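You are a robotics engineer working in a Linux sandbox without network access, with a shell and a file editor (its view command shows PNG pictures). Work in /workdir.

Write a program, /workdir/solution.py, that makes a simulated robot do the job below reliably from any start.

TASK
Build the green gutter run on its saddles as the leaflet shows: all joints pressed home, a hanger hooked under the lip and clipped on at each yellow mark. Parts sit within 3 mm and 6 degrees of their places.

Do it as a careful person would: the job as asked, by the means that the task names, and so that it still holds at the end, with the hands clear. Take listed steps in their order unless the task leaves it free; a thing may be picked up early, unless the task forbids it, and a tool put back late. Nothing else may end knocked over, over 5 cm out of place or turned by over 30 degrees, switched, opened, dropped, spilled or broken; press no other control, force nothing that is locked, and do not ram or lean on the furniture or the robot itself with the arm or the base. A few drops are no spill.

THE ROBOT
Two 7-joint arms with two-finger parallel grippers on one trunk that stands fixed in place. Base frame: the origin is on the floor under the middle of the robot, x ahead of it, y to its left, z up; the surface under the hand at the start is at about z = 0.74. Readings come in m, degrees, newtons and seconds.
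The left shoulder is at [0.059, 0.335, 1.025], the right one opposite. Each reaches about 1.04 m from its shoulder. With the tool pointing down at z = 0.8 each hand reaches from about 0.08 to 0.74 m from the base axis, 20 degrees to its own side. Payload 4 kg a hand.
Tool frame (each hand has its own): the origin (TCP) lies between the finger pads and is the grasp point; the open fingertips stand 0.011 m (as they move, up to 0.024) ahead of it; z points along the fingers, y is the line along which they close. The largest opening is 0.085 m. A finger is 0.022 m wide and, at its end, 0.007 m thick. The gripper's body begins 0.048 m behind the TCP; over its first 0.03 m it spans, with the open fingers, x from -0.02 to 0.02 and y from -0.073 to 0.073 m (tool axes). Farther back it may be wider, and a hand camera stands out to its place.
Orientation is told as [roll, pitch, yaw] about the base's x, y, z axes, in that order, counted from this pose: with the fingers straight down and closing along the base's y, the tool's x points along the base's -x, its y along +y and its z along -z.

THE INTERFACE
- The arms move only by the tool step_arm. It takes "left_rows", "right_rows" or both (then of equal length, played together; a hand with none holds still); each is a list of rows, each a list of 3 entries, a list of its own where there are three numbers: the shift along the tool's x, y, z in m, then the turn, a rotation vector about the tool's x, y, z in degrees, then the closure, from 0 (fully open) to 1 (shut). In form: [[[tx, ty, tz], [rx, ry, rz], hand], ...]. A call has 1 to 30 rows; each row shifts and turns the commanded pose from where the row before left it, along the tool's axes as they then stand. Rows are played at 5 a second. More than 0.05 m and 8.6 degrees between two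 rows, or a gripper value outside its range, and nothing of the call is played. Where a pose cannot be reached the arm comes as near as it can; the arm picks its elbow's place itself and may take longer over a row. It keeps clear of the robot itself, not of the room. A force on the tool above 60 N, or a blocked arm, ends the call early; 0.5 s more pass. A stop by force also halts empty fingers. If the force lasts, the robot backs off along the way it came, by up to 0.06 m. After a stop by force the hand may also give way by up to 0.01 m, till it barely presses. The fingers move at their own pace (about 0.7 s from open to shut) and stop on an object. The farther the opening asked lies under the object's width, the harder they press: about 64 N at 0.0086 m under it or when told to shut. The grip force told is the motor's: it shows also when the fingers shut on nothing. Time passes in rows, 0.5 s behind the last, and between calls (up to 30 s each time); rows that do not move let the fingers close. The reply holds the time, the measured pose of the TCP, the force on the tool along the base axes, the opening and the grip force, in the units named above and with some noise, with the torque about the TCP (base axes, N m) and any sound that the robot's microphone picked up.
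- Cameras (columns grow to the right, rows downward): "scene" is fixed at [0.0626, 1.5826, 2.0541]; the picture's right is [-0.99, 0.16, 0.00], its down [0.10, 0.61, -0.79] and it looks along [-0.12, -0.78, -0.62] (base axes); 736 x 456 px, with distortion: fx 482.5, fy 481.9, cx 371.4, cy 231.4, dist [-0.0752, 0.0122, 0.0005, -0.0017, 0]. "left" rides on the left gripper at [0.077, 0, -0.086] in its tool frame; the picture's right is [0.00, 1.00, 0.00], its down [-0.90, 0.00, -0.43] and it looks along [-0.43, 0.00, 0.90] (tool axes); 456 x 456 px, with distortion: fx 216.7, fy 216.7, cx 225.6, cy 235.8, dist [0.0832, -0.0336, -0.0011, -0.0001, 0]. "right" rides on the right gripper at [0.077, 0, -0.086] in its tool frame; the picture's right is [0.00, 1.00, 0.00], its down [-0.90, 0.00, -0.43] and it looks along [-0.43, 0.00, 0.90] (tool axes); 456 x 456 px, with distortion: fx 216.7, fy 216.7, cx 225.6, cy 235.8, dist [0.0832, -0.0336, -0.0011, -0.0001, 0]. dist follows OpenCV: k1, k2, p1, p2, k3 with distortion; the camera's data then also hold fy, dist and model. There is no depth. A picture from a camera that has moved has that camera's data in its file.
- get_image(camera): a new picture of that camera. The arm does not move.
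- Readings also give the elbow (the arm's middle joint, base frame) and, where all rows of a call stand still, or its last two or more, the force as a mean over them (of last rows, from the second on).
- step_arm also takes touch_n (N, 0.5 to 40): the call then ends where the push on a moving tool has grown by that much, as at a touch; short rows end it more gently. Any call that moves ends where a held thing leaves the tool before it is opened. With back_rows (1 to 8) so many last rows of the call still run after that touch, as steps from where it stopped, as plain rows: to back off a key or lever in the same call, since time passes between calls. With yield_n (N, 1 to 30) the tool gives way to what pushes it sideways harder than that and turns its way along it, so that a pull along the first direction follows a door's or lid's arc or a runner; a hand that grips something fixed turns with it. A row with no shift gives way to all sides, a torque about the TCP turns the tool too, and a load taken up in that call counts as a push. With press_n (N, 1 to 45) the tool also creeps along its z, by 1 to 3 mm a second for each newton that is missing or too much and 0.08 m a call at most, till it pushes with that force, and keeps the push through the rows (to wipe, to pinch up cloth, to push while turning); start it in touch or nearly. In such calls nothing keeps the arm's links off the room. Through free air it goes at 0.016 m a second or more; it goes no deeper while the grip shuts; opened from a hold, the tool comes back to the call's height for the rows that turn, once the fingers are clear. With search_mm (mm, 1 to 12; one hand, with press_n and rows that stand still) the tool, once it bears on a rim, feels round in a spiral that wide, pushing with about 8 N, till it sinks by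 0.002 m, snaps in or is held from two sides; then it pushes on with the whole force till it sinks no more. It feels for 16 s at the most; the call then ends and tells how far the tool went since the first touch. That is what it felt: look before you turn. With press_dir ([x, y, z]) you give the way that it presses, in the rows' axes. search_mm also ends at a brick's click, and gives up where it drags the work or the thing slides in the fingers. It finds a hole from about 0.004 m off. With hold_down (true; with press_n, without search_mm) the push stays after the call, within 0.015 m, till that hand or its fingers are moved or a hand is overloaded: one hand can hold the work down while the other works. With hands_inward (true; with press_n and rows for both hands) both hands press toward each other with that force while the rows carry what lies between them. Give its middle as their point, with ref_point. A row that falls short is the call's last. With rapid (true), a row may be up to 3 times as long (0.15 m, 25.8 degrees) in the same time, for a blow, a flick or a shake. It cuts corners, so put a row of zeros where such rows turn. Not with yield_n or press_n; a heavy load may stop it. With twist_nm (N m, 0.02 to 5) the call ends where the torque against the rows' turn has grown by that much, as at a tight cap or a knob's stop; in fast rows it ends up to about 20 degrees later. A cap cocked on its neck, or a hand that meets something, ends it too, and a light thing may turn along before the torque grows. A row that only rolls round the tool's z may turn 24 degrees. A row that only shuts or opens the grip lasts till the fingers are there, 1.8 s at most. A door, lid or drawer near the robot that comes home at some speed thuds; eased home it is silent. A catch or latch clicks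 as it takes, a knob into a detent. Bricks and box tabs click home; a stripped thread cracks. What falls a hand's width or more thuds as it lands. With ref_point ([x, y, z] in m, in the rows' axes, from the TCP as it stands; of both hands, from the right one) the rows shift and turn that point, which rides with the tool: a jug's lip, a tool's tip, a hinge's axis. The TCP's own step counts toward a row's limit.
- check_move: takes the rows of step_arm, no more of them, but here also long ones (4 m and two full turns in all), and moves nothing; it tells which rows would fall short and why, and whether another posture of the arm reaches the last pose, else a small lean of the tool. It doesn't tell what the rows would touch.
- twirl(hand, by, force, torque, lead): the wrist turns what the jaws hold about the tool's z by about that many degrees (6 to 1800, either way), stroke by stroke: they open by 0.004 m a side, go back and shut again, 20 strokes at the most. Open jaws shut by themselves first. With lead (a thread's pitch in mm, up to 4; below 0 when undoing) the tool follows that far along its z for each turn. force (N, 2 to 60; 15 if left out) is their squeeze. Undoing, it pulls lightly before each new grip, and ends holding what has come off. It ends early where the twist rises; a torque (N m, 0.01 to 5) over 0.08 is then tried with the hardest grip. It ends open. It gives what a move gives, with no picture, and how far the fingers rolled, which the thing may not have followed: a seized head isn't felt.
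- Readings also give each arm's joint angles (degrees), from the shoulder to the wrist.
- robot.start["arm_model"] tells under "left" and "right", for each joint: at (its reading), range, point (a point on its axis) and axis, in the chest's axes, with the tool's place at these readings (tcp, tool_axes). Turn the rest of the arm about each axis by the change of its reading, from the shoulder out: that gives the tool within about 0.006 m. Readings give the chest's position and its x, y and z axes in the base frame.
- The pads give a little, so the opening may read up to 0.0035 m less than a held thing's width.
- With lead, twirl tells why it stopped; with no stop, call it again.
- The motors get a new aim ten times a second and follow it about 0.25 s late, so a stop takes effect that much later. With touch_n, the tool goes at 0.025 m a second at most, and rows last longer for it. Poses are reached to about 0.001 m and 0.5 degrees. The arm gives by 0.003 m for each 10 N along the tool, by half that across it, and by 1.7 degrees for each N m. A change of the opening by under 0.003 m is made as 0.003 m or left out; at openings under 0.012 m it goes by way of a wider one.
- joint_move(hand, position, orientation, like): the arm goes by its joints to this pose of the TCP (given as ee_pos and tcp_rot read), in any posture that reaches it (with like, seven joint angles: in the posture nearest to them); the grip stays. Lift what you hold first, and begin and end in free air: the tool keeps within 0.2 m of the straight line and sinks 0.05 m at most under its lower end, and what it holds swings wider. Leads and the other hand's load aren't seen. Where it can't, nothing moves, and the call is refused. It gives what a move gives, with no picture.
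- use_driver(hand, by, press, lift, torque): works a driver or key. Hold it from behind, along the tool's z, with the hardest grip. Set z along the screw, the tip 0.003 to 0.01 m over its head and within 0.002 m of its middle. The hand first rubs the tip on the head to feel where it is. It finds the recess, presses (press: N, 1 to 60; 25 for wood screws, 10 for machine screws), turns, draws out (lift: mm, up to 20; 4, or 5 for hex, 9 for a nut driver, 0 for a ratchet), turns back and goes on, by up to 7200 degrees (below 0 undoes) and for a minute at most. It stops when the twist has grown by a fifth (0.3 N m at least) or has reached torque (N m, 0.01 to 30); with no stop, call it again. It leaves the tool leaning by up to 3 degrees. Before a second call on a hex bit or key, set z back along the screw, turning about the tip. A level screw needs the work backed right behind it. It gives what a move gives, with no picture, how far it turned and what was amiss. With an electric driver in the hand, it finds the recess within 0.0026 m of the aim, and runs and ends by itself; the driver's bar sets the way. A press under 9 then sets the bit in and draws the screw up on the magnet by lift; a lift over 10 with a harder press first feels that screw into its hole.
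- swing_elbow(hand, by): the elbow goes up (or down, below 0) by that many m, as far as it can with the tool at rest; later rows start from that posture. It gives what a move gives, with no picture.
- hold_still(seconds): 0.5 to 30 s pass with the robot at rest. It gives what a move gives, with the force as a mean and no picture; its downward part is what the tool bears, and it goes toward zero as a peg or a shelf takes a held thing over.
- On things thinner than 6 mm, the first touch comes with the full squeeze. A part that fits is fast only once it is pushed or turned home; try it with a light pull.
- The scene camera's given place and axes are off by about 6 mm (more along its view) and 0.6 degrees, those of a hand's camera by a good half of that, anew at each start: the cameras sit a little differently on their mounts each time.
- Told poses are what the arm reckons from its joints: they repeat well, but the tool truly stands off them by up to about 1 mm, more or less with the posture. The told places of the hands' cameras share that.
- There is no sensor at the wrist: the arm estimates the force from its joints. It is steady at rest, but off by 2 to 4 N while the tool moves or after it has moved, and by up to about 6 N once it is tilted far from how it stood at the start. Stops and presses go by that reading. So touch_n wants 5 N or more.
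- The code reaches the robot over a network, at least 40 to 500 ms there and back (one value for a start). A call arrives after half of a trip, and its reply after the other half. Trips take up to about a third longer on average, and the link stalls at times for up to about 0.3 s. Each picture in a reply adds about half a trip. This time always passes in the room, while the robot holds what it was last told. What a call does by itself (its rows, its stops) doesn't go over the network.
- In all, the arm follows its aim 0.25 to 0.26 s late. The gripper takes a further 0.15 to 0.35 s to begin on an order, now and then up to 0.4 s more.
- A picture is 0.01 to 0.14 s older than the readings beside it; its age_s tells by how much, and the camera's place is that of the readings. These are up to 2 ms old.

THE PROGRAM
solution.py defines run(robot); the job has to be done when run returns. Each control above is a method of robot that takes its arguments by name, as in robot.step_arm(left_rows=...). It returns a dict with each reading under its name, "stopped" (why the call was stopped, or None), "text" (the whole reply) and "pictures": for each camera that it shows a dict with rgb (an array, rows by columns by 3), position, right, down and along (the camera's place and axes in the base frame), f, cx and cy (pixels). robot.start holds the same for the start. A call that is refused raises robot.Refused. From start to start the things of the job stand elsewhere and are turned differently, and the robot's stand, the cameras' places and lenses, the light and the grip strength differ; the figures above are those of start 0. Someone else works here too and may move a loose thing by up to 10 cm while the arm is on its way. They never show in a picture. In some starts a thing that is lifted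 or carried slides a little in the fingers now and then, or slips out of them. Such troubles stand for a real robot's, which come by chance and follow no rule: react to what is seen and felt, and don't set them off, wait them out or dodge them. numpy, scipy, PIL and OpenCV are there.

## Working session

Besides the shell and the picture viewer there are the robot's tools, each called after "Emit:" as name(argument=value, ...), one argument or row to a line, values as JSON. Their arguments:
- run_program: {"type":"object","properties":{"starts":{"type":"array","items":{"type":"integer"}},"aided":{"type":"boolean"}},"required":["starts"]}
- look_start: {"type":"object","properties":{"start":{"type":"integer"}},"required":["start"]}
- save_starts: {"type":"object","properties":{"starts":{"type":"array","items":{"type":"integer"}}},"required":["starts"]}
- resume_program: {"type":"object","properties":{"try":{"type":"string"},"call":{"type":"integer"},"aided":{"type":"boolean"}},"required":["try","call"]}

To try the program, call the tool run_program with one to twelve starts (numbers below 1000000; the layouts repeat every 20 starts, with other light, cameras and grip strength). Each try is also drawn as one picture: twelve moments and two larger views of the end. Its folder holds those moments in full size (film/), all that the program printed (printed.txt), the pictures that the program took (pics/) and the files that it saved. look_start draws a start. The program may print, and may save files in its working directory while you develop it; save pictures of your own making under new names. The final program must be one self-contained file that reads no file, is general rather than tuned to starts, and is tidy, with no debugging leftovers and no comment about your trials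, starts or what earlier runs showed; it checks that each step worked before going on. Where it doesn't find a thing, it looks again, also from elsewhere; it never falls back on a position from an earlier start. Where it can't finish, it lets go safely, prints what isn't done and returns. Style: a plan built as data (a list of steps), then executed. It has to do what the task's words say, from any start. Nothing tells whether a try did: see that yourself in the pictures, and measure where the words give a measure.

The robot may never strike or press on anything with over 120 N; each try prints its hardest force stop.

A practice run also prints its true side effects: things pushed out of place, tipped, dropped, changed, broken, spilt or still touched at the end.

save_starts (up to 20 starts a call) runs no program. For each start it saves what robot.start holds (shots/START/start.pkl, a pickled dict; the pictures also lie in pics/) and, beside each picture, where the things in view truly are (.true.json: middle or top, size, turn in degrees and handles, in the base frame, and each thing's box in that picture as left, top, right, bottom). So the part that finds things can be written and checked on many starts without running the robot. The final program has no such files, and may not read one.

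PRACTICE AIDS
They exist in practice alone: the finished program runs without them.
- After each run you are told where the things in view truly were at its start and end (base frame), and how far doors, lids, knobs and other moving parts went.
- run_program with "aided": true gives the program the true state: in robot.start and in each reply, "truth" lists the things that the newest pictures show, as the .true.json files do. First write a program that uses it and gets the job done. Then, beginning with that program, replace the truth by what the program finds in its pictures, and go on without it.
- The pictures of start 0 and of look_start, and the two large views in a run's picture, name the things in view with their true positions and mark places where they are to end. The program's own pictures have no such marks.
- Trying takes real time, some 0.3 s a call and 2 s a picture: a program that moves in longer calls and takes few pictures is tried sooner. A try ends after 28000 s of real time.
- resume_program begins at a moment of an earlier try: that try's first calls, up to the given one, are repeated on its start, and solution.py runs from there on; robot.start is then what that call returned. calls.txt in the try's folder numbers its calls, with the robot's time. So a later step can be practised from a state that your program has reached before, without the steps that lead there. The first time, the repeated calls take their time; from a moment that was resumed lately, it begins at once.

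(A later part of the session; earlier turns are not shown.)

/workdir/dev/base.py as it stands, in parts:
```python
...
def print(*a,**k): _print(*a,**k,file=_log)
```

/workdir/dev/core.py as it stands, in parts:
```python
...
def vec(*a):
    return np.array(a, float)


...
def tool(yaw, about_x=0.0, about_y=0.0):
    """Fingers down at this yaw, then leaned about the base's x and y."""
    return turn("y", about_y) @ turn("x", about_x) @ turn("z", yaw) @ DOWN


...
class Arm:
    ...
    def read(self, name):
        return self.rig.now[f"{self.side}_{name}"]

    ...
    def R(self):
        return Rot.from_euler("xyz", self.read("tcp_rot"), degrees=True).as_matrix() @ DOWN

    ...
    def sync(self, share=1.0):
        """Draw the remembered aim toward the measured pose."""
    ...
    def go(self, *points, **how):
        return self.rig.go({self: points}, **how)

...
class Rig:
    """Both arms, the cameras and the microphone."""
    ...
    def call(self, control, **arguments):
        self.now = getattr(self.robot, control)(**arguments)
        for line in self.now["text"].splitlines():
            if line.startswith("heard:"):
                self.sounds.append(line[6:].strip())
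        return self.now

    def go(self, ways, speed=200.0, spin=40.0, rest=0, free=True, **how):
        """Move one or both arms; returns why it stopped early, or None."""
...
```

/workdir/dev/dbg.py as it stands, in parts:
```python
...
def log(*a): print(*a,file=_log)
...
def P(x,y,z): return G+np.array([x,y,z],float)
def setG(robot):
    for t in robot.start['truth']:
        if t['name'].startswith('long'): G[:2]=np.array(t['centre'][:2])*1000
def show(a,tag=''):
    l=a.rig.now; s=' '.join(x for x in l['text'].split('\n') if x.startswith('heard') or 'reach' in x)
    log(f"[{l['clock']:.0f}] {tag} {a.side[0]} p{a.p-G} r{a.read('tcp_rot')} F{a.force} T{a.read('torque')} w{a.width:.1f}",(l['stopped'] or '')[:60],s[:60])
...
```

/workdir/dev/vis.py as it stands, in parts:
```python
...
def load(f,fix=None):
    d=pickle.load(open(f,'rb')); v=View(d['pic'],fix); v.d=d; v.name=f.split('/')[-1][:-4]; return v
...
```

```bash
cd /workdir; cat dev/dbg.py; cat dev/vis.py; cat dev/e24.py
```

```text
import pickle
np.set_printoptions(suppress=True,precision=1)
_log=open('log.txt','w',buffering=1)
def log(*a): print(*a,file=_log)
G=np.array([520,250,788.])
def P(x,y,z): return G+np.array([x,y,z],float)
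def setG(robot):
    for t in robot.start['truth']:
        if t['name'].startswith('long'): G[:2]=np.array(t['centre'][:2])*1000
def show(a,tag=''):
    l=a.rig.now; s=' '.join(x for x in l['text'].split('\n') if x.startswith('heard') or 'reach' in x)
    log(f"[{l['clock']:.0f}] {tag} {a.side[0]} p{a.p-G} r{a.read('tcp_rot')} F{a.force} T{a.read('torque')} w{a.width:.1f}",(l['stopped'] or '')[:60],s[:60])
def pic(rig,c,name=None):
    r=rig.robot.get_image(camera=c); rig.truth=r.get('truth')
    if name: pickle.dump({'pic':r['pictures'][c],'truth':r.get('truth'),'read':{k:v for k,v in r.items() if k not in('pictures','truth')}},open(name+'.pkl','wb'))
    return r['pictures'][c]
def tr(rig,c,*names,name=None):
    pic(rig,c,name)
    log('     ',' | '.join(f"{n} {np.round(np.array(t['centre'])*1000-G).astype(int)} {t.get('yaw','')} {t.get('tilt','')} {t.get('now','')}" for n in names for t in rig.truth if n in t['name']))
def home(rig):
    for a,sg in((rig.left,1),(rig.right,-1)):
        rig.call('joint_move',hand=a.side,position=[0.45,sg*0.3,1.08],orientation=[0,0,180],like=[0,15,0,85,0,80,0]); a.sync()
import numpy as np, cv2, pickle, glob
from scipy.spatial.transform import Rotation as Rot
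from scipy.optimize import least_squares
from scipy.ndimage import map_coordinates
class View:
    def __init__(s,pic,fix=None):
        s.rgb=np.asarray(pic['rgb']); s.p0=np.array(pic['position'],float)
        s.R0=Rot.from_matrix(np.column_stack([pic['right'],pic['down'],pic['along']])).as_matrix()
        s.K=np.array([[pic['f'],0,pic['cx']],[0,pic.get('fy',pic['f']),pic['cy']],[0,0,1.]]); s.dist=np.array(pic.get('dist',np.zeros(5)),float)
        s.set(np.zeros(6) if fix is None else fix)
    def set(s,fix):
        s.p=s.p0+s.R0@fix[:3]; s.R=s.R0@Rot.from_rotvec(fix[3:6]).as_matrix()
        s.k=fix[6:9] if len(fix)>6 else np.zeros(3)
    def proj(s,X):
        c=(np.asarray(X)-s.p)@s.R; z=np.maximum(c[...,2],1e-3)
        x=c[...,0]/z;y=c[...,1]/z;r2=np.minimum(x*x+y*y,2.6);k1,k2,p1,p2,k3=s.dist
        g=1+r2*(k1+r2*(k2+r2*k3))
        u=x*g+2*p1*x*y+p2*(r2+2*x*x); v=y*g+p1*(r2+2*y*y)+2*p2*x*y
        return np.stack([u*s.K[0,0]*(1+s.k[0])+s.K[0,2]+s.k[1]*200,v*s.K[1,1]*(1+s.k[0])+s.K[1,2]+s.k[2]*200],-1)
    def ray(s,uv):
        K=s.K.copy(); K[0,0]*=1+s.k[0];K[1,1]*=1+s.k[0];K[0,2]+=s.k[1]*200;K[1,2]+=s.k[2]*200
        n=cv2.undistortPointsIter(np.array(uv,float).reshape(-1,1,2),K,s.dist,None,None,(3,30,1e-9)).reshape(-1,2)
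        return np.c_[n,np.ones(len(n))]@s.R.T
    def onplane(s,uv,z,ax=2):
        d=s.ray(uv); return s.p+d*((z-s.p[ax])/d[:,ax])[:,None]
    def sample(s,X,img=None,interp=cv2.INTER_LINEAR):
        uv=s.proj(X).astype(np.float32)
        return cv2.remap(s.rgb if img is None else img,uv[...,0],uv[...,1],interp)
def load(f,fix=None):
    d=pickle.load(open(f,'rb')); v=View(d['pic'],fix); v.d=d; v.name=f.split('/')[-1][:-4]; return v
def woodmask(rgb):
    f=cv2.GaussianBlur(rgb,(0,0),1).astype(np.float32)+1
    r,g,b=f[...,0],f[...,1],f[...,2]
    return ((r/b>1.22)&(r/g>1.0)&(r/g<1.5)&(g>45)).astype(np.uint8)
def calib(views,z,box,nk=6,verbose=True,fixz=True):
    xs=np.arange(box[0],box[1],0.001);ys=np.arange(box[2],box[3],0.001)
    fix=np.zeros(nk)
    for it,S in enumerate([10,4,2,2]):
        X=np.stack(list(np.meshgrid(xs,ys,indexing='ij'))+[np.full((len(xs),len(ys)),z)],-1)
        O=[]
        for v in views:
            v.set(fix); g=np.log(v.rgb.astype(np.float32).mean(2)+5)
            o=v.sample(X,g); m=v.sample(X,woodmask(v.rgb)*255)>250
            d=X-v.p; m&=(-d[...,2]/np.linalg.norm(d,axis=-1)>0.55)
            o=cv2.GaussianBlur(o,(0,0),1.0)-cv2.GaussianBlur(o,(0,0),3.0)
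            O.append((o,cv2.erode(m.astype(np.uint8),np.ones((41,41)),borderValue=0)))
        M=[];h=15
        for i in range(len(views)):
            gx,gy=np.gradient(O[i][0])
            for j in range(i):
                ok=(O[i][1]&O[j][1])
                for a in range(30,len(xs)-30,12):
                    for c in range(30,len(ys)-30,12):
                        if not ok[a,c]: continue
                        T=O[i][0][a-h:a+h+1,c-h:c+h+1]
                        r=cv2.matchTemplate(O[j][0][a-h-S:a+h+S+1,c-h-S:c+h+S+1],T,cv2.TM_CCOEFF_NORMED)
                        k=np.unravel_index(r.argmax(),r.shape)
                        if r[k]<0.7 or min(k)==0 or max(k)==2*S: continue
                        q=r[k[0]-1:k[0]+2,k[1]-1:k[1]+2].astype(float)
                        gr=np.array([q[2,1]-q[0,1],q[1,2]-q[1,0]])/2
                        H=-np.array([[q[2,1]+q[0,1]-2*q[1,1],(q[2,2]+q[0,0]-q[2,0]-q[0,2])/4],[0,q[1,2]+q[1,0]-2*q[1,1]]]);H[1,0]=H[0,1]
                        if np.linalg.eigvalsh(H)[0]<=1e-3: continue
                        d=np.array(k)-S+np.linalg.solve(H,gr)
                        L=np.linalg.cholesky(H/np.trace(H)).T
                        M.append((i,j,views[i].proj(X[a,c]),views[j].proj(X[a,c]+np.r_[d*0.001,0]),L))
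        I=np.array([m[0] for m in M]);J=np.array([m[1] for m in M]);U=np.array([m[2] for m in M]);V=np.array([m[3] for m in M]);L=np.array([m[4] for m in M])
        def res(x):
            A=np.zeros((len(M),3));B=A.copy()
            zz=z if fixz else x[-1]
            for k,v in enumerate(views):
                v.set(x[:nk])
                if (I==k).any(): A[I==k]=v.onplane(U[I==k],zz)
                if (J==k).any(): B[J==k]=v.onplane(V[J==k],zz)
            return np.r_[np.einsum('nij,nj->ni',L,(A-B)[:,:2]).ravel()*1000,x[:nk]*30]
        r=least_squares(res,np.r_[fix,z],loss='cauchy',f_scale=0.3 if it else 1.0,x_scale=0.001)
        fix=r.x[:nk]; z=r.x[-1]
        if verbose: print(it,len(M),np.round(fix*1000,2),round(z,4),'med',np.median(np.abs(r.fun)).round(3))
    for v in views: v.set(fix)
    return fix,z

def squeeze(rig,share=1.0,top=48):
    L,R=rig.left,rig.right; n=len(rig.sounds)
    for i in range(22):
        fl,fr=L.force[1],-R.force[1]
        want=min(4+4*i,top); dl=np.clip((want-fl)*0.7,-3,4); dr=np.clip((share*want-fr)*0.7,-3,4)
        rig.shift(vec(0,-dl,0),vec(0,dr,0),speed=10,rest=2); show(L,i); show(R)
        if len(rig.sounds)>n or rig.now['stopped']: break
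    rig.go({L:[(L.p+vec(0,1,0),None)],R:[(R.p,None)]},speed=30,free=False,rest=2); show(L,'unl'); show(R)

def run(robot):
    rig=Rig(robot); L,R=rig.left,rig.right
    if rig.now['clock']<1: setG(robot); home(rig)
    L.go((P(8,188,130),tool(90)),(P(8,188,-5),None),speed=150); show(L); L.tare()
    jx=-163-65.5; jy=-256-13.5
    R.to(P(jx,jy,110),tool(270)); R.jaws(16); R.to(P(jx,jy,-36+99),speed=80); R.jaws(0); show(R)
    R.go((P(jx,jy,140),None),(P(-65.5,-160-13.5-37,140),None),speed=120); R.to(P(-65.5,-160-13.5-37,94),speed=60); show(R)
    R.to(P(-65.5,-161-13.5,94),speed=20,free=False); show(R); R.tare()
    L.to(P(8,179,-5),speed=20,free=False); show(L)
    rig.shift(vec(0,-44,0),vec(0,-43,0),speed=30,rest=2); show(L); show(R)
    squeeze(rig,0.53)
    rig.go({L:[(P(8,188,-5),None)],R:[(P(-65.5,-161-13.5,95),None)]},speed=30,rest=2); show(L); show(R)
    R.jaws(16); R.to(P(-65.5,-174,140))
    tr(rig,'right','joiner','long','board')
    sx=-163+63; sy=-430
    R.to(P(sx,sy,120)); R.to(P(sx,sy,-36+70),speed=80); R.jaws(0); show(R)
    R.go((P(sx,sy,70+40),None),(P(63,-257-40,70+40),None),speed=120); R.to(P(63,-257-40,71),speed=60); show(R); R.tare()
    tr(rig,'right','short','long')
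    R.to(P(63,-258,71),speed=20,free=False); show(R)
    tr(rig,'right','short','joiner','long')
    R.jaws(16); R.to(P(63,-258,130)); R.jaws(85); R.go((P(8,-352-19.5-9,130),None),(P(8,-352-19.5-9,-5),None),speed=150); show(R); R.tare();L.tare()
    tr(rig,'right','short','joiner','long',name='a')
    rig.shift(vec(0,-9,0),vec(0,8,0),speed=20,rest=2); show(L); show(R)
    squeeze(rig,1.0)
    tr(rig,'right','short','joiner','long','board',name='b')
    rig.shift(vec(0,9,0),vec(0,-9,0),speed=20,rest=2); show(L); show(R)
    rig.shift(vec(0,0,140),vec(0,0,140),speed=150); show(L); show(R)
```

```bash
cd /workdir; cat dev/e30.py; echo ------; cat dev/e31.py; echo ------; cat dev/e32.py; echo; cat dev/plane.py; cat dev/mont.py; cat tab.txt | head -60
```

```text
HEEL=vec(-58.5,0,-15)
def state(rig,c,y,name=None):
    pic(rig,c,name); h=g=k=None
    for t in rig.truth:
        if 'hanger' in t['name'] and t['centre'][2]>0.80 and abs(t['centre'][1]*1000-G[1]-y)<20: h=t
        if 'long' in t['name']: g=t
        if t['name']=='clip' and t['centre'][2]>0.80 and abs(t['centre'][1]*1000-G[1]-y)<20: k=t
    hc=np.array(h['centre'])*1000-G; gc=np.array(g['centre'])*1000-G
    heel=hc+turn('y',-h['tilt'])@HEEL
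    log('     hanger',hc,'heel',heel,'tilt',h['tilt'],'gutter',gc,g['tilt'],'clip',k and k['now'],rig.sounds)
    return heel,h['tilt'],gc
def hook(rig,A,y,off,dt,gx,presses):
    def pose(x,z,t):
        Q=turn('y',-(t-dt)); return P(x+gx,y,z)+Q@off,Q@tool(180)
    A.go(pose(-36,63,30),speed=60,rest=2); A.tare(); show(A)
    heel,t,gc=state(rig,A.side,y,'e%d'%abs(y)); tt=A.read('tcp_rot')[1]; dt=t-tt; off=turn('y',tt)@(A.p-G-heel); off[1]=0; gx=gc[0]; log(off,dt)
    way=[(-47,62.5,30),(-52,65,30),(-56.5,67,22),(-59,67,15),(-58,67,8),(-55,67,4),(-54,67,0)]
    A.go(*[pose(*w) for w in way],speed=20,spin=10,free=False,rest=2); show(A); state(rig,A.side,y)
    for d in presses:
        A.go(pose(-54,67-d,0),speed=20,free=False,rest=2); show(A,d); state(rig,A.side,y)
    A.go(pose(-54,66,0),speed=20,free=False,rest=2); show(A)
    A.jaws(42); A.shift(vec(-20,0,70)); state(rig,A.side,y,'d%d'%abs(y))
def pick(A,x,y,lean=25):
    Q=turn('y',-lean)@tool(180)
    A.jaws(42); A.to(P(x+5,y,140),Q); A.to(P(x+5,y,-36+29),speed=80,rest=2); show(A); A.jaws(0); show(A)
    A.to(P(x+5,y,150),speed=120)
    return turn('y',lean)@vec(63.5,0,23),-lean
def run(robot):
    rig=Rig(robot); L,R=rig.left,rig.right
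    hook(rig,L,-270,vec(70.8,0,25),-1,0,[4,10,18,26])
    L.to(P(-100,200,200),tool(180))
    R.to(P(-100,-300,200),tool(180))
    for A,hy,y in((R,-85,-79),(L,-10,111)):
        off,dt=pick(A,-163,hy)
        Q=turn('y',-(30-dt)); A.go((P(-30,y,110)+Q@off,Q@tool(180)),speed=150,rest=1); show(A)
        hook(rig,A,y,off,dt,0,[4,10,18])
        A.to(P(-100,-300 if A is R else 200,200),tool(180))
------

HEEL=vec(-58.5,0,-15)
def state(rig,c,y,name=None):
    pic(rig,c,name); h=g=k=None
    for t in rig.truth:
        if 'hanger' in t['name'] and t['centre'][2]>0.80 and abs(t['centre'][1]*1000-G[1]-y)<20: h=t
        if 'long' in t['name']: g=t
        if t['name']=='clip' and t['centre'][2]>0.80 and abs(t['centre'][1]*1000-G[1]-y)<20: k=t
    hc=np.array(h['centre'])*1000-G; gc=np.array(g['centre'])*1000-G
    heel=hc+turn('y',-h['tilt'])@HEEL
    log('     hanger',hc,'heel',heel,'tilt',h['tilt'],'gutter',gc,g['tilt'],'clip',k and k['now'],rig.sounds)
    return heel,h['tilt'],gc
def hook(rig,A,y,off,dt,gx,presses):
    def pose(x,z,t):
        Q=turn('y',-(t-dt)); return P(x+gx,y,z)+Q@off,Q@tool(180)
    A.go(pose(-36,63,30),speed=60,rest=2); A.tare(); show(A)
    heel,t,gc=state(rig,A.side,y,'e%d'%abs(y)); tt=A.read('tcp_rot')[1]; dt=t-tt; off=turn('y',tt)@(A.p-G-heel); off[1]=0; gx=gc[0]; log(off,dt)
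    way=[(-47,62.5,30),(-52,65,30),(-56.5,67,22),(-59,67,15),(-58,67,8),(-55,67,4),(-54,67,0)]
    A.go(*[pose(*w) for w in way],speed=20,spin=10,free=False,rest=2); show(A); state(rig,A.side,y)
    for d in presses:
        A.go(pose(-54,67-d,0),speed=20,free=False,rest=2); show(A,d); state(rig,A.side,y)
    A.go(pose(-54,66,0),speed=20,free=False,rest=2); show(A)
    A.jaws(42); A.shift(vec(-20,0,70)); state(rig,A.side,y,'d%d'%abs(y))
def pick(A,x,y,lean=25):
    Q=turn('y',-lean)@tool(180)
    A.jaws(42); A.to(P(x+5,y,140),Q); A.to(P(x+5,y,-36+29),speed=80,rest=2); show(A); A.jaws(0); show(A)
    A.to(P(x+5,y,150),speed=120)
    return turn('y',lean)@vec(63.5,0,23),-lean
def run(robot):
    rig=Rig(robot); L,R=rig.left,rig.right
    off,dt=pick(L,-163,-10,10); y=110
    Q=turn('y',-(30-dt)); L.go((P(-30,y,110)+Q@off,Q@tool(180)),speed=150,rest=1); show(L)
    hook(rig,L,y,off,dt,2,[18])
    L.jaws(85); L.to(P(-100,60,200),tool(180))
    R.to(P(-100,-170,260),tool(90,50)); pic(rig,'right','g1'); L.jaws(0); pic(rig,'right','g2'); L.jaws(85); L.to(None,tool(270)); pic(rig,'right','g3'); L.jaws(0); pic(rig,'right','g4')
    R.to(P(-100,-300,200),tool(180)); L.jaws(75)
    L.to(P(-166,64,120),tool(180,0,-10)); tr(rig,'left','outlet','long',name='o0')
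    L.to(P(-166,64,-36+33+8),speed=80,rest=1); L.jaws(50); show(L)
    L.to(P(-166,64,150)); L.go((P(25,15,150),None),rest=1); L.to(P(25,15,55),speed=80,rest=1); tr(rig,'left','outlet','long',name='o1'); L.tare()
    L.to(P(25,15,20),speed=20,free=False,rest=1); show(L); tr(rig,'left','outlet','long',name='o2')
    L.jaws(66); L.to(P(25,15,45),tool(180)); L.jaws(44); tr(rig,'left','outlet','long',name='o3'); L.tare()
    for z in (30,22,16,10,4,-2,-8):
        L.to(P(25,15,z),speed=20,free=False,rest=1); show(L,z)
        if rig.sounds: break
    L.to(P(25,15,150),speed=80); show(L); tr(rig,'left','outlet','long',name='o4')
------

def squeeze(rig,top=48):
    L,R=rig.left,rig.right; n=len(rig.sounds)
    for i in range(14):
        fl,fr=L.force[1],-R.force[1]
        want=min(4+4*i,top); dl=np.clip((want-fl)*0.7,-3,4); dr=np.clip((want-fr)*0.7,-3,4)
        rig.shift(vec(0,-dl,0),vec(0,dr,0),speed=10,rest=2); show(L,i); show(R)
        if len(rig.sounds)>n or rig.now['stopped']: break
    rig.go({L:[(L.p,None)],R:[(R.p,None)]},speed=30,free=False,rest=2); show(L,'unl'); show(R)
def run(robot):
    rig=Rig(robot); L,R=rig.left,rig.right
    L.to(P(25,15,190)); L.jaws(75); L.to(P(-174,297,150),tool(180)); L.to(P(-174,297,-36+58),speed=80,rest=1); L.jaws(53); show(L); log(L.read('grasp_force'))
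    L.to(P(-174,297,200)); L.go((P(24,15,200),None),rest=1); L.to(P(24,15,75),speed=80,rest=1); tr(rig,'left','strainer','outlet','long',name='o1'); L.tare()
    for z in (55,46,42,38,32,26,20,14):
        L.to(P(24,15,z),speed=20,free=False,rest=1); show(L,z); tr(rig,'left','strainer')
        if rig.sounds or L.force[2]>30: break
    L.to(L.p,free=False); L.jaws(70); L.to(P(24,15,190),speed=80); show(L); tr(rig,'left','strainer','outlet','long',name='o4')
    # left cap
    R.go((P(66,-335,160),tool(270))); R.jaws(16); R.to(P(66,-335,72),speed=80); R.jaws(0); show(R)
    L.jaws(30); L.to(P(22,273,150),tool(180)); L.to(P(22,273,-36+64),speed=80,rest=1); L.jaws(0); show(L); tr(rig,'left','left-hand')
    L.to(P(22,273,61),speed=80); L.to(P(23,182,61),speed=80,rest=1); tr(rig,'left','left-hand','long',name='c1'); L.tare(); R.tare()
    L.to(P(23,157,61),speed=20,free=False,rest=1); show(L); show(R); tr(rig,'left','left-hand','long')
    squeeze(rig); tr(rig,'left','left-hand','long','hanger')
    R.jaws(16); R.shift(vec(0,0,90),speed=100)
    R.jaws(30); R.to(P(53+20,-465-6,150),tool(180)); R.to(P(73,-471,-36+64),speed=80,rest=1); R.jaws(0); show(R); tr(rig,'right','right-hand')
    R.to(P(73,-471,61),speed=80); R.to(P(23,-385,61),speed=80,rest=1); tr(rig,'right','right-hand','short',name='c2'); L.tare(); R.tare()
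    R.to(P(23,-360,61),speed=20,free=False,rest=1); show(L); show(R); tr(rig,'right','right-hand','short')
    squeeze(rig); tr(rig,'right','right-hand','short','hanger')
    rig.shift(vec(-2,5,0),vec(-2,5,0),speed=10,rest=2); show(L); show(R)
    L.jaws(16); R.jaws(16); rig.shift(vec(0,0,100),vec(0,0,100),speed=100); show(L); show(R)

from vis import *
def rect(v,O,U,W,ur,wr,s=6,step=10,lines=None,gain=1.0,label=None):
    """orthophoto on plane O+u*U+w*W, ranges in mm, w up"""
    us=np.arange(ur[0],ur[1],1/s);ws=np.arange(wr[1],wr[0],-1/s)
    uu,ww=np.meshgrid(us,ws)
    X=np.array(O)+uu[...,None]*np.array(U)/1000+ww[...,None]*np.array(W)/1000
    im=v.sample(X,interp=cv2.INTER_CUBIC)[:,:,::-1]
    im=(255*(im/255.)**(1/gain)).astype(np.uint8).copy()
    ov=im.copy()
    for u in range(int(np.ceil(ur[0]/step))*step,ur[1],step):
        x=int(round((u-ur[0])*s)); cv2.line(ov,(x,0),(x,len(ws)),(0,255,255),1)
    for w in range(int(np.ceil(wr[0]/step))*step,wr[1],step):
        y=int(round((wr[1]-w)*s)); cv2.line(ov,(0,y),(len(us),y),(0,255,255),1)
    im=cv2.addWeighted(im,0.8,ov,0.2,0)
    for u in range(int(np.ceil(ur[0]/step))*step,ur[1],step): cv2.putText(im,str(u),(int((u-ur[0])*s)+1,len(ws)-3),0,0.38,(0,255,255),1)
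    for w in range(int(np.ceil(wr[0]/step))*step,wr[1],step): cv2.putText(im,str(w),(1,int((wr[1]-w)*s)-2),0,0.38,(0,255,255),1)
    for l in lines or []:
        l=np.array(l,float); cv2.polylines(im,[np.round(np.c_[(l[:,0]-ur[0])*s,(wr[1]-l[:,1])*s]*16).astype(np.int32)],False,(0,0,255),1,cv2.LINE_AA,4)
    cv2.putText(im,label or v.name,(30,14),0,0.5,(255,255,255),1)
    return im
def tile(ims,cols,out='/workdir/pics/m.png'):
    h=max(i.shape[0] for i in ims);w=max(i.shape[1] for i in ims);rows=(len(ims)+cols-1)//cols
    M=np.zeros((h*rows,w*cols,3),np.uint8)
    for k,i in enumerate(ims): M[k//cols*h:k//cols*h+i.shape[0],k%cols*w:k%cols*w+i.shape[1]]=i
    cv2.imwrite(out,M)
import sys,pickle,cv2,numpy as np,glob
# mont.py out scale cols rot files...
out,scale,cols,rot=sys.argv[1],float(sys.argv[2]),int(sys.argv[3]),int(sys.argv[4])
ims=[]
for f in sys.argv[5:]:
    im=pickle.load(open(f,'rb'))['pic']['rgb'][:,:,::-1] if f.endswith('pkl') else cv2.imread(f)
    im=np.ascontiguousarray(im)
    if rot: im=cv2.rotate(im,cv2.ROTATE_180)
    im=cv2.resize(im,None,fx=scale,fy=scale,interpolation=cv2.INTER_CUBIC)
    cv2.putText(im,f.split('/')[-1][:-4],(4,16),0,0.55,(0,255,255),1)
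    ims.append(im)
h=max(i.shape[0] for i in ims);w=max(i.shape[1] for i in ims)
rows=(len(ims)+cols-1)//cols
M=np.zeros((h*rows,w*cols,3),np.uint8)
for k,i in enumerate(ims): M[k//cols*h:k//cols*h+i.shape[0],k%cols*w:k%cols*w+i.shape[1]]=i
cv2.imwrite(out,M)
--- start 0 L [0.4298, 0.165, 1.1294] R [0.4704, -0.2723, 1.0797] chest [-0.0001, -0.0, 1.0249] [1.0, 0.0004, 0.0] scene [0.0626 1.5826 2.0541] f 216.7 216.7 (456, 456, 3)
    clip                       [0.395, 0.027, 0.774] None None None None [0.395, 0.027, 0.782] -6.0
    drop outlet                [0.301, 0.18, 0.768] [0.058, 0.058, 0.033] 64.0 0 [0.752, 0.785]  
    green left-hand end cap    [0.522, 0.368, 0.8] [0.137, 0.095, 0.015] -180.0 92 [0.752, 0.848]  
    green right-hand end cap   [0.522, -0.365, 0.8] [0.137, 0.095, 0.015] 0.0 90 [0.752, 0.847]  
    green slip joiner          [0.357, -0.156, 0.799] [0.137, 0.095, 0.06] 0.0 90 [0.752, 0.847]  
    gutter kit board           [0.45, 0.0, 0.768] [0.9, 0.36, 0.057] -90.0 0 [0.74, 0.797]  
    hidden hanger              [0.332, 0.026, 0.773] [0.022, 0.126, 0.042] -89.0 1 [0.751, 0.794]  
    hidden hanger              [0.357, -0.06, 0.773] [0.022, 0.126, 0.042] -90.0 1 [0.751, 0.794]  
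    hidden hanger              [0.357, 0.09, 0.773] [0.022, 0.126, 0.042] -90.0 1 [0.751, 0.794]  
    long green gutter          [0.52, 0.1, 0.833] [0.32, 0.128, 0.09] -90.0 0 [0.788, 0.878]  
    short green gutter         [0.357, -0.33, 0.797] [0.128, 0.09, 0.19] 0.0 90 [0.752, 0.842]  
    wire leaf strainer         [0.341, 0.386, 0.789] [0.056, 0.056, 0.075] -112.0 0 [0.752, 0.827]  
--- start 1 L [0.4144, 0.1981, 1.1142] R [0.4373, -0.1435, 1.0801] chest [-0.0, 0.0001, 1.0248] [1.0, 0.0004, 0.0] scene [-0.0832 -1.9721  2.0936] f 216.7 216.7 (456, 456, 3)
    clip                       [0.434, 0.185, 0.774] None None None None [0.434, 0.185, 0.782] -6.0
    drop outlet                [0.416, 0.312, 0.768] [0.058, 0.058, 0.033] 71.0 0 [0.752, 0.785]  
    green left-hand end cap    [0.572, 0.468, 0.8] [0.137, 0.095, 0.015] -180.0 92 [0.752, 0.848]  
    green right-hand end cap   [0.572, -0.265, 0.8] [0.137, 0.095, 0.015] 0.0 90 [0.752, 0.847]  
    green slip joiner          [0.407, -0.056, 0.799] [0.137, 0.095, 0.06] 0.0 90 [0.752, 0.847]  
    gutter kit board           [0.5, 0.1, 0.768] [0.9, 0.36, 0.057] -90.0 0 [0.74, 0.797]  
    hidden hanger              [0.373, 0.203, 0.773] [0.022, 0.126, 0.042] -107.0 1 [0.751, 0.794]  
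    hidden hanger              [0.388, 0.031, 0.773] [0.022, 0.126, 0.042] -112.0 1 [0.751, 0.794]  
    hidden hanger              [0.407, 0.115, 0.773] [0.022, 0.126, 0.042] -90.0 1 [0.751, 0.794]  
    long green gutter          [0.57, 0.2, 0.833] [0.32, 0.128, 0.09] -90.0 0 [0.788, 0.878]  
    short green gutter         [0.407, -0.23, 0.797] [0.128, 0.09, 0.19] 0.0 90 [0.752, 0.842]  
    wire leaf strainer         [0.41, 0.39, 0.789] [0.056, 0.056, 0.075] 90.0 0 [0.752, 0.827]  
--- start 2 L [0.4253, 0.1742, 1.1199] R [0.4492, -0.3071, 1.1077] chest [-0.0, -0.0002, 1.0247] [1.0, 0.0004, 0.0] scene [0.3104 1.6147 1.9355] f 216.7 216.7 (456, 456, 3)
    drop outlet                [0.58, 0.152, 0.768] [0.058, 0.058, 0.033] 6.0 0 [0.752, 0.785]  
    green left-hand end cap    [0.672, 0.318, 0.8] [0.137, 0.095, 0.015] -180.0 92 [0.752, 0.848]  
    green right-hand end cap   [0.672, -0.415, 0.8] [0.137, 0.095, 0.015] 0.0 90 [0.752, 0.847]  
    green slip joiner          [0.507, -0.206, 0.799] [0.137, 0.095, 0.06] 0.0 90 [0.752, 0.847]  
    hidden hanger              [0.507, -0.11, 0.773] [0.022, 0.126, 0.042] -90.0 1 [0.751, 0.794]  
    hidden hanger              [0.507, -0.035, 0.773] [0.022, 0.126, 0.042] -90.0 1 [0.751, 0.794]  
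    hidden hanger              [0.507, 0.04, 0.773] [0.022, 0.126, 0.042] -90.0 1 [0.751, 0.794]  
    long green gutter          [0.67, 0.05, 0.833] [0.32, 0.128, 0.09] -90.0 0 [0.788, 0.878]  
    short green gutter         [0.507, -0.38, 0.797] [0.128, 0.09, 0.19] 0.0 90 [0.752, 0.842]  
    wire leaf strainer         [0.482, 0.338, 0.789] [0.056, 0.056, 0.075] -93.0 0 [0.752, 0.827]  
--- start 3 L [0.4414, 0.1272, 1.0937] R [0.416, -0.196, 1.1063] chest [0.0, -0.0001, 1.0247] [1.0, 0.0004, 0.0] scene [0.0731 0.8187 2.2688] f 216.7 216.7 (456, 456, 3)
    drop outlet                [0.506, 0.128, 0.768] [0.058, 0.058, 0.033] 105.0 0 [0.752, 0.785]  
    green left-hand end cap    [0.622, 0.318, 0.8] [0.137, 0.095, 0.015] -180.0 92 [0.752, 0.848]  
    green right-hand end cap   [0.622, -0.415, 0.8] [0.137, 0.095, 0.015] 0.0 90 [0.752, 0.847]  
    green slip joiner          [0.457, -0.206, 0.799] [0.137, 0.095, 0.06] 0.0 90 [0.752, 0.847]  
    gutter kit board           [0.55, -0.05, 0.768] [0.9, 0.36, 0.057] -90.0 0 [0.74, 0.797]  
    hidden hanger              [0.457, -0.11, 0.773] [0.022, 0.126, 0.042] -90.0 1 [0.751, 0.794]  
    hidden hanger              [0.457, -0.035, 0.773] [0.022, 0.126, 0.042] -90.0 1 [0.751, 0.794]  
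    hidden hanger              [0.457, 0.04, 0.773] [0.022, 0.126, 0.042] -90.0 1 [0.751, 0.794]  
    long green gutter          [0.62, 0.05, 0.833] [0.32, 0.128, 0.09] -90.0 0 [0.788, 0.878]  
    short green gutter         [0.457, -0.38, 0.797] [0.128, 0.09, 0.19] 0.0 90 [0.752, 0.842]  
    wire leaf strainer         [0.598, 0.399, 0.789] [0.056, 0.056, 0.075] 30.0 0 [0.752, 0.827]  
--- start 4 L [0.411, 0.2068, 1.1158] R [0.4195, -0.1881, 1.0721] chest [0.0001, -0.0001, 1.0249] [1.0, 0.0, 0.0] scene [0.5281 1.2268 1.7461] f 216.7 216.7 (456, 456, 3)
    drop outlet                [0.481, 0.173, 0.768] [0.058, 0.058, 0.033] 11.0 0 [0.752, 0.785]  
    green left-hand end cap    [0.622, 0.367, 0.8] [0.137, 0.095, 0.015] -180.0 92 [0.752, 0.848]  
    green right-hand end cap   [0.622, -0.365, 0.8] [0.137, 0.095, 0.015] 0.0 90 [0.752, 0.847]  
    green slip joiner          [0.457, -0.156, 0.799] [0.137, 0.095, 0.06] 0.0 90 [0.752, 0.847]  
    gutter kit board           [0.55, 0.0, 0.768] [0.9, 0.36, 0.057] -90.0 0 [0.74, 0.797]  
    hidden hanger              [0.457, -0.06, 0.773] [0.022, 0.126, 0.042] -90.0 1 [0.751, 0.794]  
    hidden hanger              [0.457, 0.015, 0.773] [0.022, 0.126, 0.042] -90.0 1 [0.751, 0.794]  
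    hidden hanger              [0.457, 0.09, 0.773] [0.022, 0.126, 0.042] -90.0 1 [0.751, 0.794]  
    long green gutter          [0.621, 0.1, 0.833] [0.32, 0.128, 0.09] -90.0 0 [0.788, 0.878]  
    short green gutter         [0.457, -0.33, 0.797] [0.128, 0.09, 0.19] 0.0 90 [0.752, 0.842]  
```

View /workdir/start0/pics/000_scene.png

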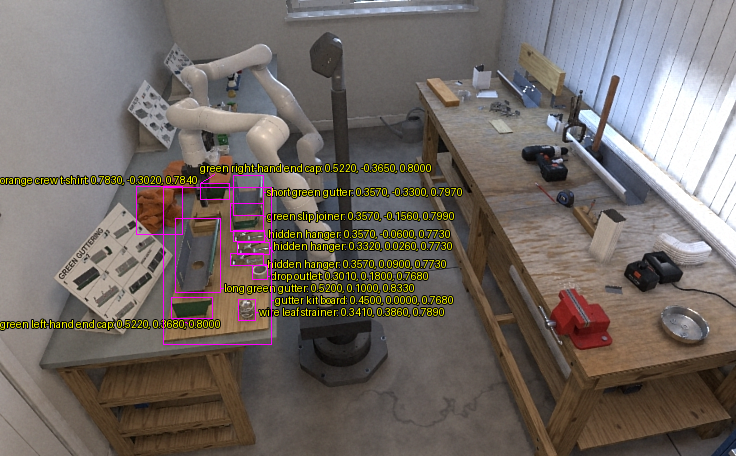

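```bash
cd /workdir; ls runs/004 runs/004/pics | head -80; ls shots/7 shots/7/pics; python3 -c "
import json
d=json.load(open('shots/7/pics/000_scene.true.json'))
for t in (d if isinstance(d,list) else d.get('things',d)): print(t)
"; python3 --version; python3 -c "import numpy, scipy, cv2; print(numpy.__version__, scipy.__version__, cv2.__version__)"
```

```text
shots/7:
pics
start.pkl

shots/7/pics:
000_left.json
000_left.png
000_left.true.json
000_right.json
000_right.png
000_right.true.json
000_scene.json
000_scene.png
000_scene.true.json
{'name': 'long green gutter', 'centre': [0.52, 0.25, 0.833], 'size': [0.32, 0.128, 0.09], 'yaw': -90.0, 'tilt': 0, 'foot_top_z': [0.788, 0.878], 'box': [504, 93, 564, 150]}
{'name': 'hidden hanger', 'centre': [0.357, 0.24, 0.773], 'size': [0.022, 0.126, 0.042], 'yaw': -90.0, 'tilt': 1, 'foot_top_z': [0.751, 0.794], 'box': [492, 135, 515, 150]}
{'name': 'hidden hanger', 'centre': [0.357, 0.165, 0.773], 'size': [0.022, 0.126, 0.042], 'yaw': -90.0, 'tilt': 1, 'foot_top_z': [0.751, 0.794], 'box': [500, 145, 524, 159]}
{'name': 'hidden hanger', 'centre': [0.357, 0.09, 0.773], 'size': [0.022, 0.126, 0.042], 'yaw': -90.0, 'tilt': 1, 'foot_top_z': [0.751, 0.794], 'box': [509, 155, 533, 169]}
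{'name': 'wire leaf strainer', 'centre': [0.346, 0.547, 0.789], 'size': [0.056, 0.056, 0.075], 'yaw': 92.0, 'tilt': 0, 'foot_top_z': [0.752, 0.827], 'box': [464, 97, 475, 111]}
{'name': 'green slip joiner', 'centre': [0.357, -0.006, 0.799], 'size': [0.137, 0.095, 0.06], 'yaw': 0.0, 'tilt': 90, 'foot_top_z': [0.752, 0.847], 'box': [522, 157, 554, 184]}
{'name': 'short green gutter', 'centre': [0.357, -0.18, 0.797], 'size': [0.128, 0.09, 0.19], 'yaw': 0.0, 'tilt': 90, 'foot_top_z': [0.752, 0.842], 'box': [537, 173, 587, 218]}
{'name': 'green left-hand end cap', 'centre': [0.522, 0.518, 0.8], 'size': [0.137, 0.095, 0.015], 'yaw': -180.0, 'tilt': 92, 'foot_top_z': [0.752, 0.848], 'box': [504, 85, 511, 99]}
{'name': 'green right-hand end cap', 'centre': [0.522, -0.215, 0.8], 'size': [0.137, 0.095, 0.015], 'yaw': 0.0, 'tilt': 90, 'foot_top_z': [0.752, 0.847], 'box': [583, 179, 605, 199]}
{'name': 'drop outlet', 'centre': [0.354, 0.314, 0.768], 'size': [0.058, 0.058, 0.033], 'yaw': 157.0, 'tilt': 0, 'foot_top_z': [0.752, 0.785], 'box': [491, 127, 501, 139]}
{'name': 'clip', 'centre': [0.42, 0.09, 0.774], 'moves': 'turns', 'axis': [0.0, -1.0, 0.0], 'pivot': [0.42, 0.09, 0.782], 'now': -6.0, 'shut_open': [-6.0, 25.0]}
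{'name': 'gutter kit board', 'centre': [0.45, 0.15, 0.768], 'size': [0.9, 0.36, 0.057], 'yaw': -90.0, 'tilt': 0, 'foot_top_z': [0.74, 0.797], 'box': [462, 94, 614, 229]}
{'name': 'orange crew t-shirt', 'centre': [0.783, -0.152, 0.784], 'corners': [[0.698, -0.052, 0.742], [0.72, -0.228, 0.801], [0.873, -0.223, 0.743], [0.848, -0.005, 0.747]], 'top_z': 0.884, 'own_corners': [[0.877, -0.144, 0.743], [0.773, -0.171, 0.742], [0.864, -0.023, 0.752], [0.852, -0.212, 0.741]], 'lies_open': 0.12, 'neck': [0.673, -0.12, 0.744], 'box': [598, 150, 643, 187]}
Python 3.13.15
2.3.5 1.16.1 4.12.0ls: cannot access 'runs/004': No such file or directory
ls: cannot access 'runs/004/pics': No such file or directory
```

```bash
cd /workdir; ls -la runs | head -70; du -sh runs; ls pics; find / -name "*.pkl" -path "*004*" 2>/dev/null | head; df -h . | tail -1
```

```text
total 196
drwxr-xr-x 49 agent agent 4096 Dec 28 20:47 .
drwxr-xr-x  7 agent agent 4096 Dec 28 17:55 ..
drwxr-xr-x  3 agent agent 4096 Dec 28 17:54 002_start1
drwxr-xr-x  2 agent agent 4096 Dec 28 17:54 003_start0
drwxr-xr-x  2 agent agent 4096 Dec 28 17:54 004_start7
drwxr-xr-x  2 agent agent 4096 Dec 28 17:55 005_start7
drwxr-xr-x  2 agent agent 4096 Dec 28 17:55 006_start7
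drwxr-xr-x  2 agent agent 4096 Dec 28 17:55 007_start7
drwxr-xr-x  4 agent agent 4096 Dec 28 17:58 008_start7
drwxr-xr-x  4 agent agent 4096 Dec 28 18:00 009_start7
drwxr-xr-x  4 agent agent 4096 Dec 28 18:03 010_start7
drwxr-xr-x  4 agent agent 4096 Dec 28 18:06 011_start7
drwxr-xr-x  4 agent agent 4096 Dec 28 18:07 012_start7
drwxr-xr-x  4 agent agent 4096 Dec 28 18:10 013_start7
drwxr-xr-x  4 agent agent 4096 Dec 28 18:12 014_start7
drwxr-xr-x  4 agent agent 4096 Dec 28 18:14 015_start7
drwxr-xr-x  4 agent agent 4096 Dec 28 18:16 016_start7
drwxr-xr-x  4 agent agent 4096 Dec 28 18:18 017_start7
drwxr-xr-x  4 agent agent 4096 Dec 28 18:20 018_start7
drwxr-xr-x  4 agent agent 4096 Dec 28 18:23 019_start7
drwxr-xr-x  4 agent agent 4096 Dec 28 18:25 020_start7
drwxr-xr-x  4 agent agent 4096 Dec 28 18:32 021_start0
drwxr-xr-x  4 agent agent 4096 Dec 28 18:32 021_start10
drwxr-xr-x  4 agent agent 4096 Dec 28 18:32 021_start11
drwxr-xr-x  4 agent agent 4096 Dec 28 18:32 021_start13
drwxr-xr-x  4 agent agent 4096 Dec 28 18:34 022_start7
drwxr-xr-x  4 agent agent 4096 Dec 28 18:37 023_start7
drwxr-xr-x  4 agent agent 4096 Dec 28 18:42 024_start7
drwxr-xr-x  4 agent agent 4096 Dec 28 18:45 025_start7
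drwxr-xr-x  4 agent agent 4096 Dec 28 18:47 026_start7
drwxr-xr-x  4 agent agent 4096 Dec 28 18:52 027_start7
drwxr-xr-x  4 agent agent 4096 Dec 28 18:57 028_start7
drwxr-xr-x  4 agent agent 4096 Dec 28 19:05 029_start7
drwxr-xr-x  4 agent agent 4096 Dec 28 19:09 030_start7
drwxr-xr-x  4 agent agent 4096 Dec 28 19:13 031_start10
drwxr-xr-x  4 agent agent 4096 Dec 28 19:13 031_start11
drwxr-xr-x  4 agent agent 4096 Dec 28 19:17 032_start7
drwxr-xr-x  4 agent agent 4096 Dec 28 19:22 033_start7
drwxr-xr-x  4 agent agent 4096 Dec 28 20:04 034_start7
drwxr-xr-x  4 agent agent 4096 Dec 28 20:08 035_start7
drwxr-xr-x  4 agent agent 4096 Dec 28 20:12 036_start7
drwxr-xr-x  4 agent agent 4096 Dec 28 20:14 037_start7
drwxr-xr-x  4 agent agent 4096 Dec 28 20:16 038_start7
drwxr-xr-x  4 agent agent 4096 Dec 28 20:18 039_start7
drwxr-xr-x  4 agent agent 4096 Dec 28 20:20 040_start7
drwxr-xr-x  4 agent agent 4096 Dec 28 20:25 041_start7
drwxr-xr-x  4 agent agent 4096 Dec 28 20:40 042_start7
drwxr-xr-x  4 agent agent 4096 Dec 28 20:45 043_start7
drwxr-xr-x  4 agent agent 4096 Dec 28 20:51 044_start7
408M	runs
m.png
m2.png
/workdir/runs/004_start7/s_end0.pkl
/workdir/runs/004_start7/j_top.pkl
/workdir/runs/004_start7/l_top.pkl
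/workdir/runs/004_start7/l_end2.pkl
/workdir/runs/004_start7/h_s1.pkl
/workdir/runs/004_start7/o_s1.pkl
/workdir/runs/004_start7/lc_top.pkl
/workdir/runs/004_start7/w_top.pkl
/workdir/runs/004_start7/rc_out.pkl
/workdir/runs/004_start7/o_s2.pkl
/dev/vda        252G  1.9G   80G   3% /
```

```bash
cd /workdir; ls runs/004_start7 runs/003_start0 runs/044_start7 runs/043_start7; cd runs/004_start7; python3 ../../dev/mont.py ../../pics/m.png 1 4 0 $(ls *.pkl | head -12)
```

```text
runs/003_start0:
calls.txt
film.png
leaf0.pkl
leaf1.pkl
leaf2.pkl
printed.txt
sc.pkl
solution.py

runs/004_start7:
calls.txt
film.png
h_s0.pkl
h_s1.pkl
h_top.pkl
j_top.pkl
j_y90.pkl
j_y90b.pkl
l_end.pkl
l_end2.pkl
l_top.pkl
lc_top.pkl
leaf.pkl
o_s1.pkl
o_s2.pkl
printed.txt
rc_in.pkl
rc_in2.pkl
rc_out.pkl
rc_top.pkl
s_end0.pkl
s_end1.pkl
sad_top.pkl
solution.py
w_s.pkl
w_top.pkl

runs/043_start7:
calls.txt
d110.pkl
e110.pkl
film
film.png
g1.pkl
g2.pkl
g3.pkl
g4.pkl
log.txt
o0.pkl
o1.pkl
o2.pkl
o3.pkl
o4.pkl
pics
printed.txt
solution.py

runs/044_start7:
c1.pkl
c2.pkl
calls.txt
film
film.png
log.txt
o1.pkl
o4.pkl
pics
printed.txt
solution.py
```

View /workdir/pics/m.png

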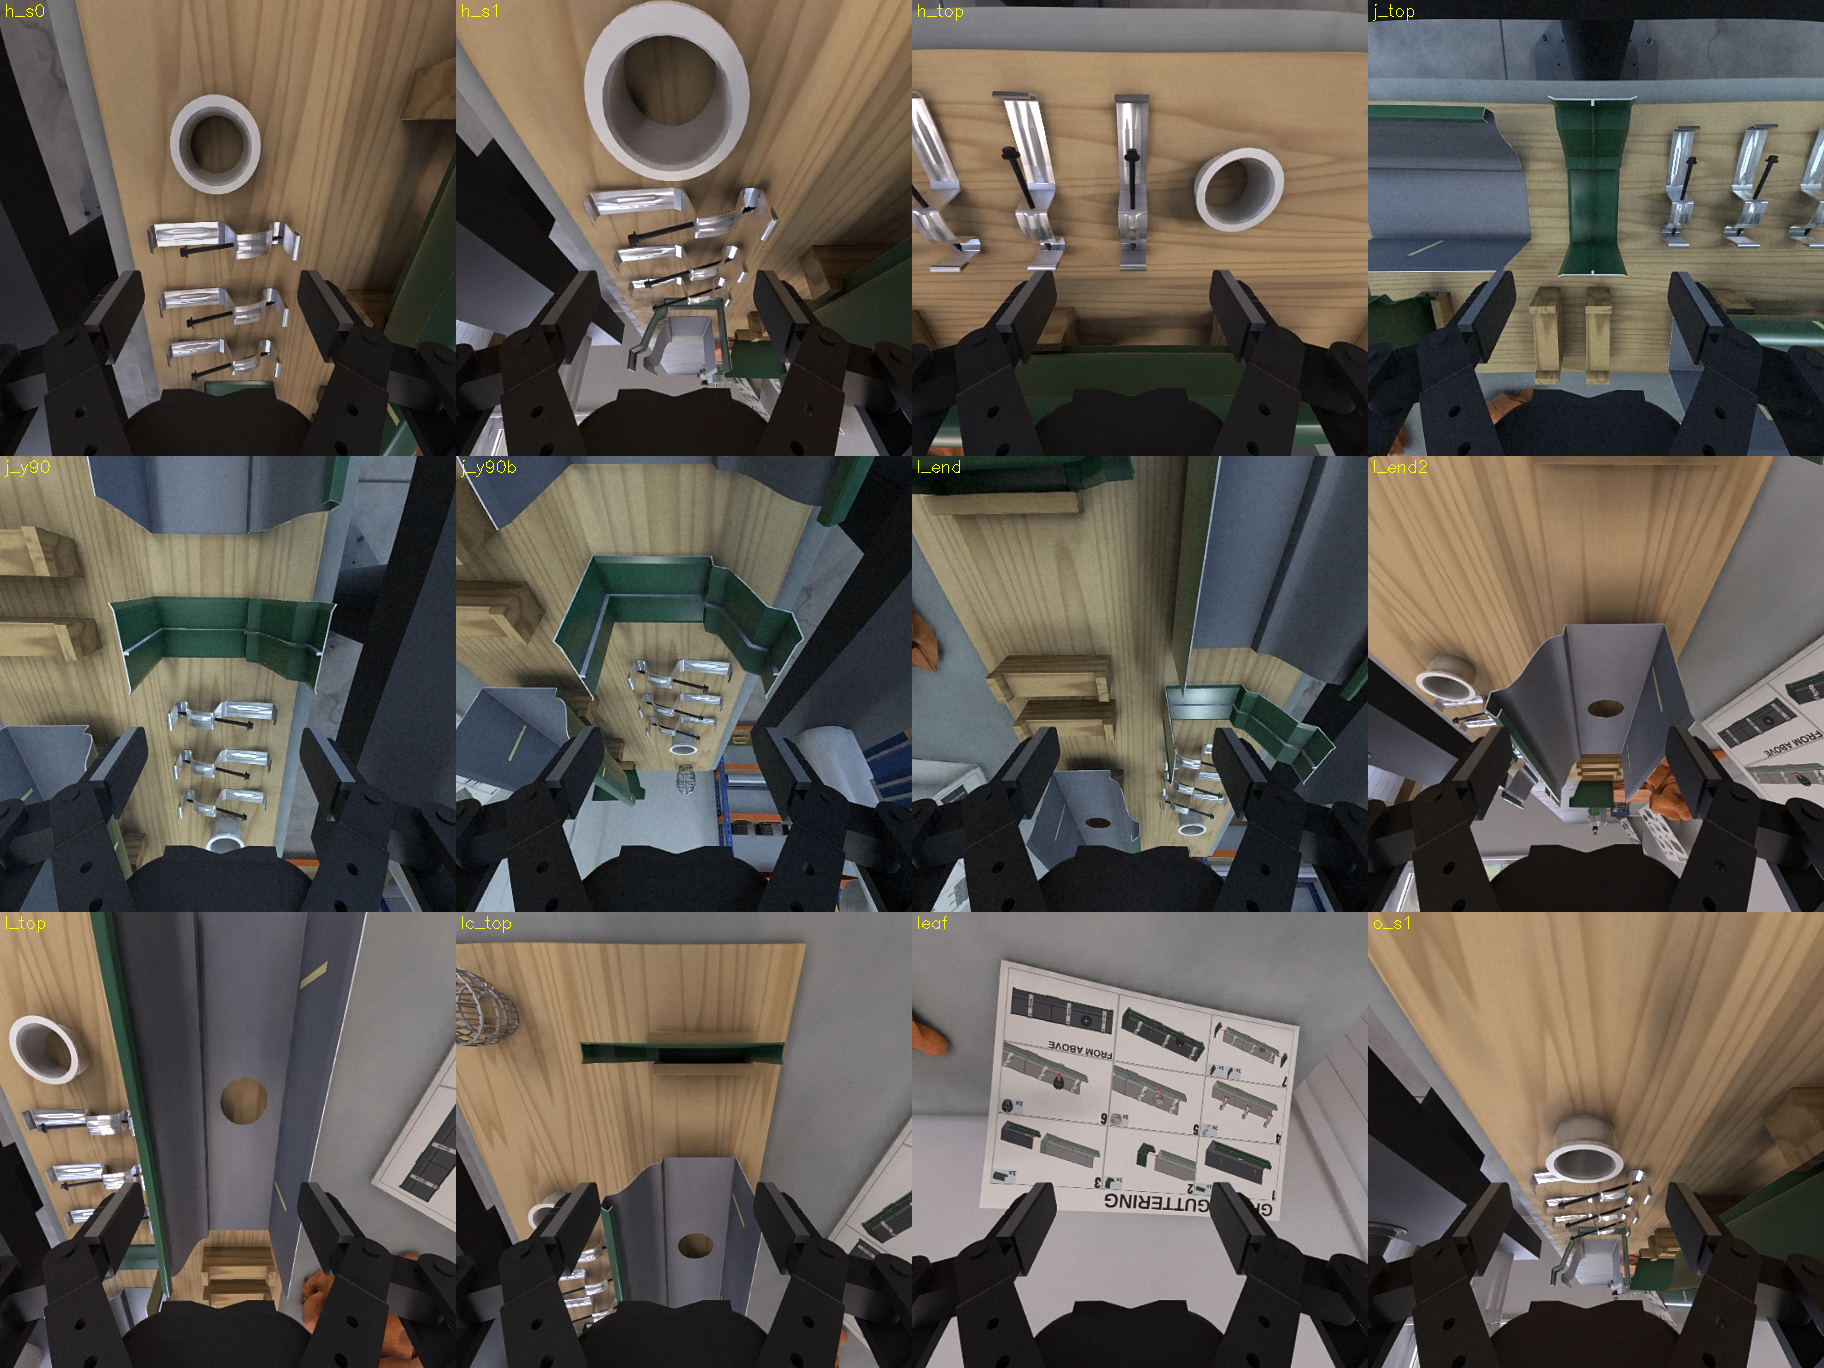

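```bash
cd /workdir; cat > dev/e33.py <<'EOF'

EYE=vec(77,0,-86)
def eye(target,R,dist): return target-R@(dist*vec(-0.15,0,0.99)+EYE)
LV=[((-90,220),90,0,0,260),((-90,220),180,0,20,290),((-90,220),270,25,0,270),((-110,30),270,0,0,260),((-110,30),180,0,0,290),((-110,30),90,-25,0,270)]
RV=[((-90,-200),90,0,0,260),((-90,-200),180,0,20,290),((-90,-200),270,25,0,270),((-90,-400),270,0,0,260),((-90,-400),180,0,0,290),((-90,-400),90,-25,0,270)]
def run(robot):
    rig=Rig(robot); L,R=rig.left,rig.right; setG(robot); out=[]
    def snap(c,tag):
        r=robot.get_image(camera=c); a=L if c=='left' else R
        out.append(dict(tag=tag,side=c,pic=r['pictures'][c],truth=r.get('truth'),hands=[(x.p,x.R,x.width) for x in (L,R)]))
    for a,sg in((L,1),(R,-1)):
        rig.call('joint_move',hand=a.side,position=[0.55,sg*0.22,1.1],orientation=[0,-15,180],like=[0,15,0,85,0,80,0]); a.sync(); show(a)
    for a in (L,R): snap(a.side,'home')
    for i,(lv,rv) in enumerate(zip(LV,RV)):
        w={}
        for a,(t,yaw,ax,ay,d) in((L,lv),(R,rv)):
            Q=tool(yaw,ax,ay); w[a]=[(eye(P(t[0],t[1],-36),Q,d),Q)]
        rig.go(w,rest=2)
        for a in (L,R): show(a,i); log('   miss',np.linalg.norm(a.p-w[a][0][0]).round(1),a.read('joint angles')); snap(a.side,i)
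    pickle.dump(dict(views=out,G=G,start=robot.start['truth']),open('survey.pkl','wb'))
EOF
cat dev/core.py dev/dbg.py dev/e33.py > solution.py
```

```text
(no output)
```

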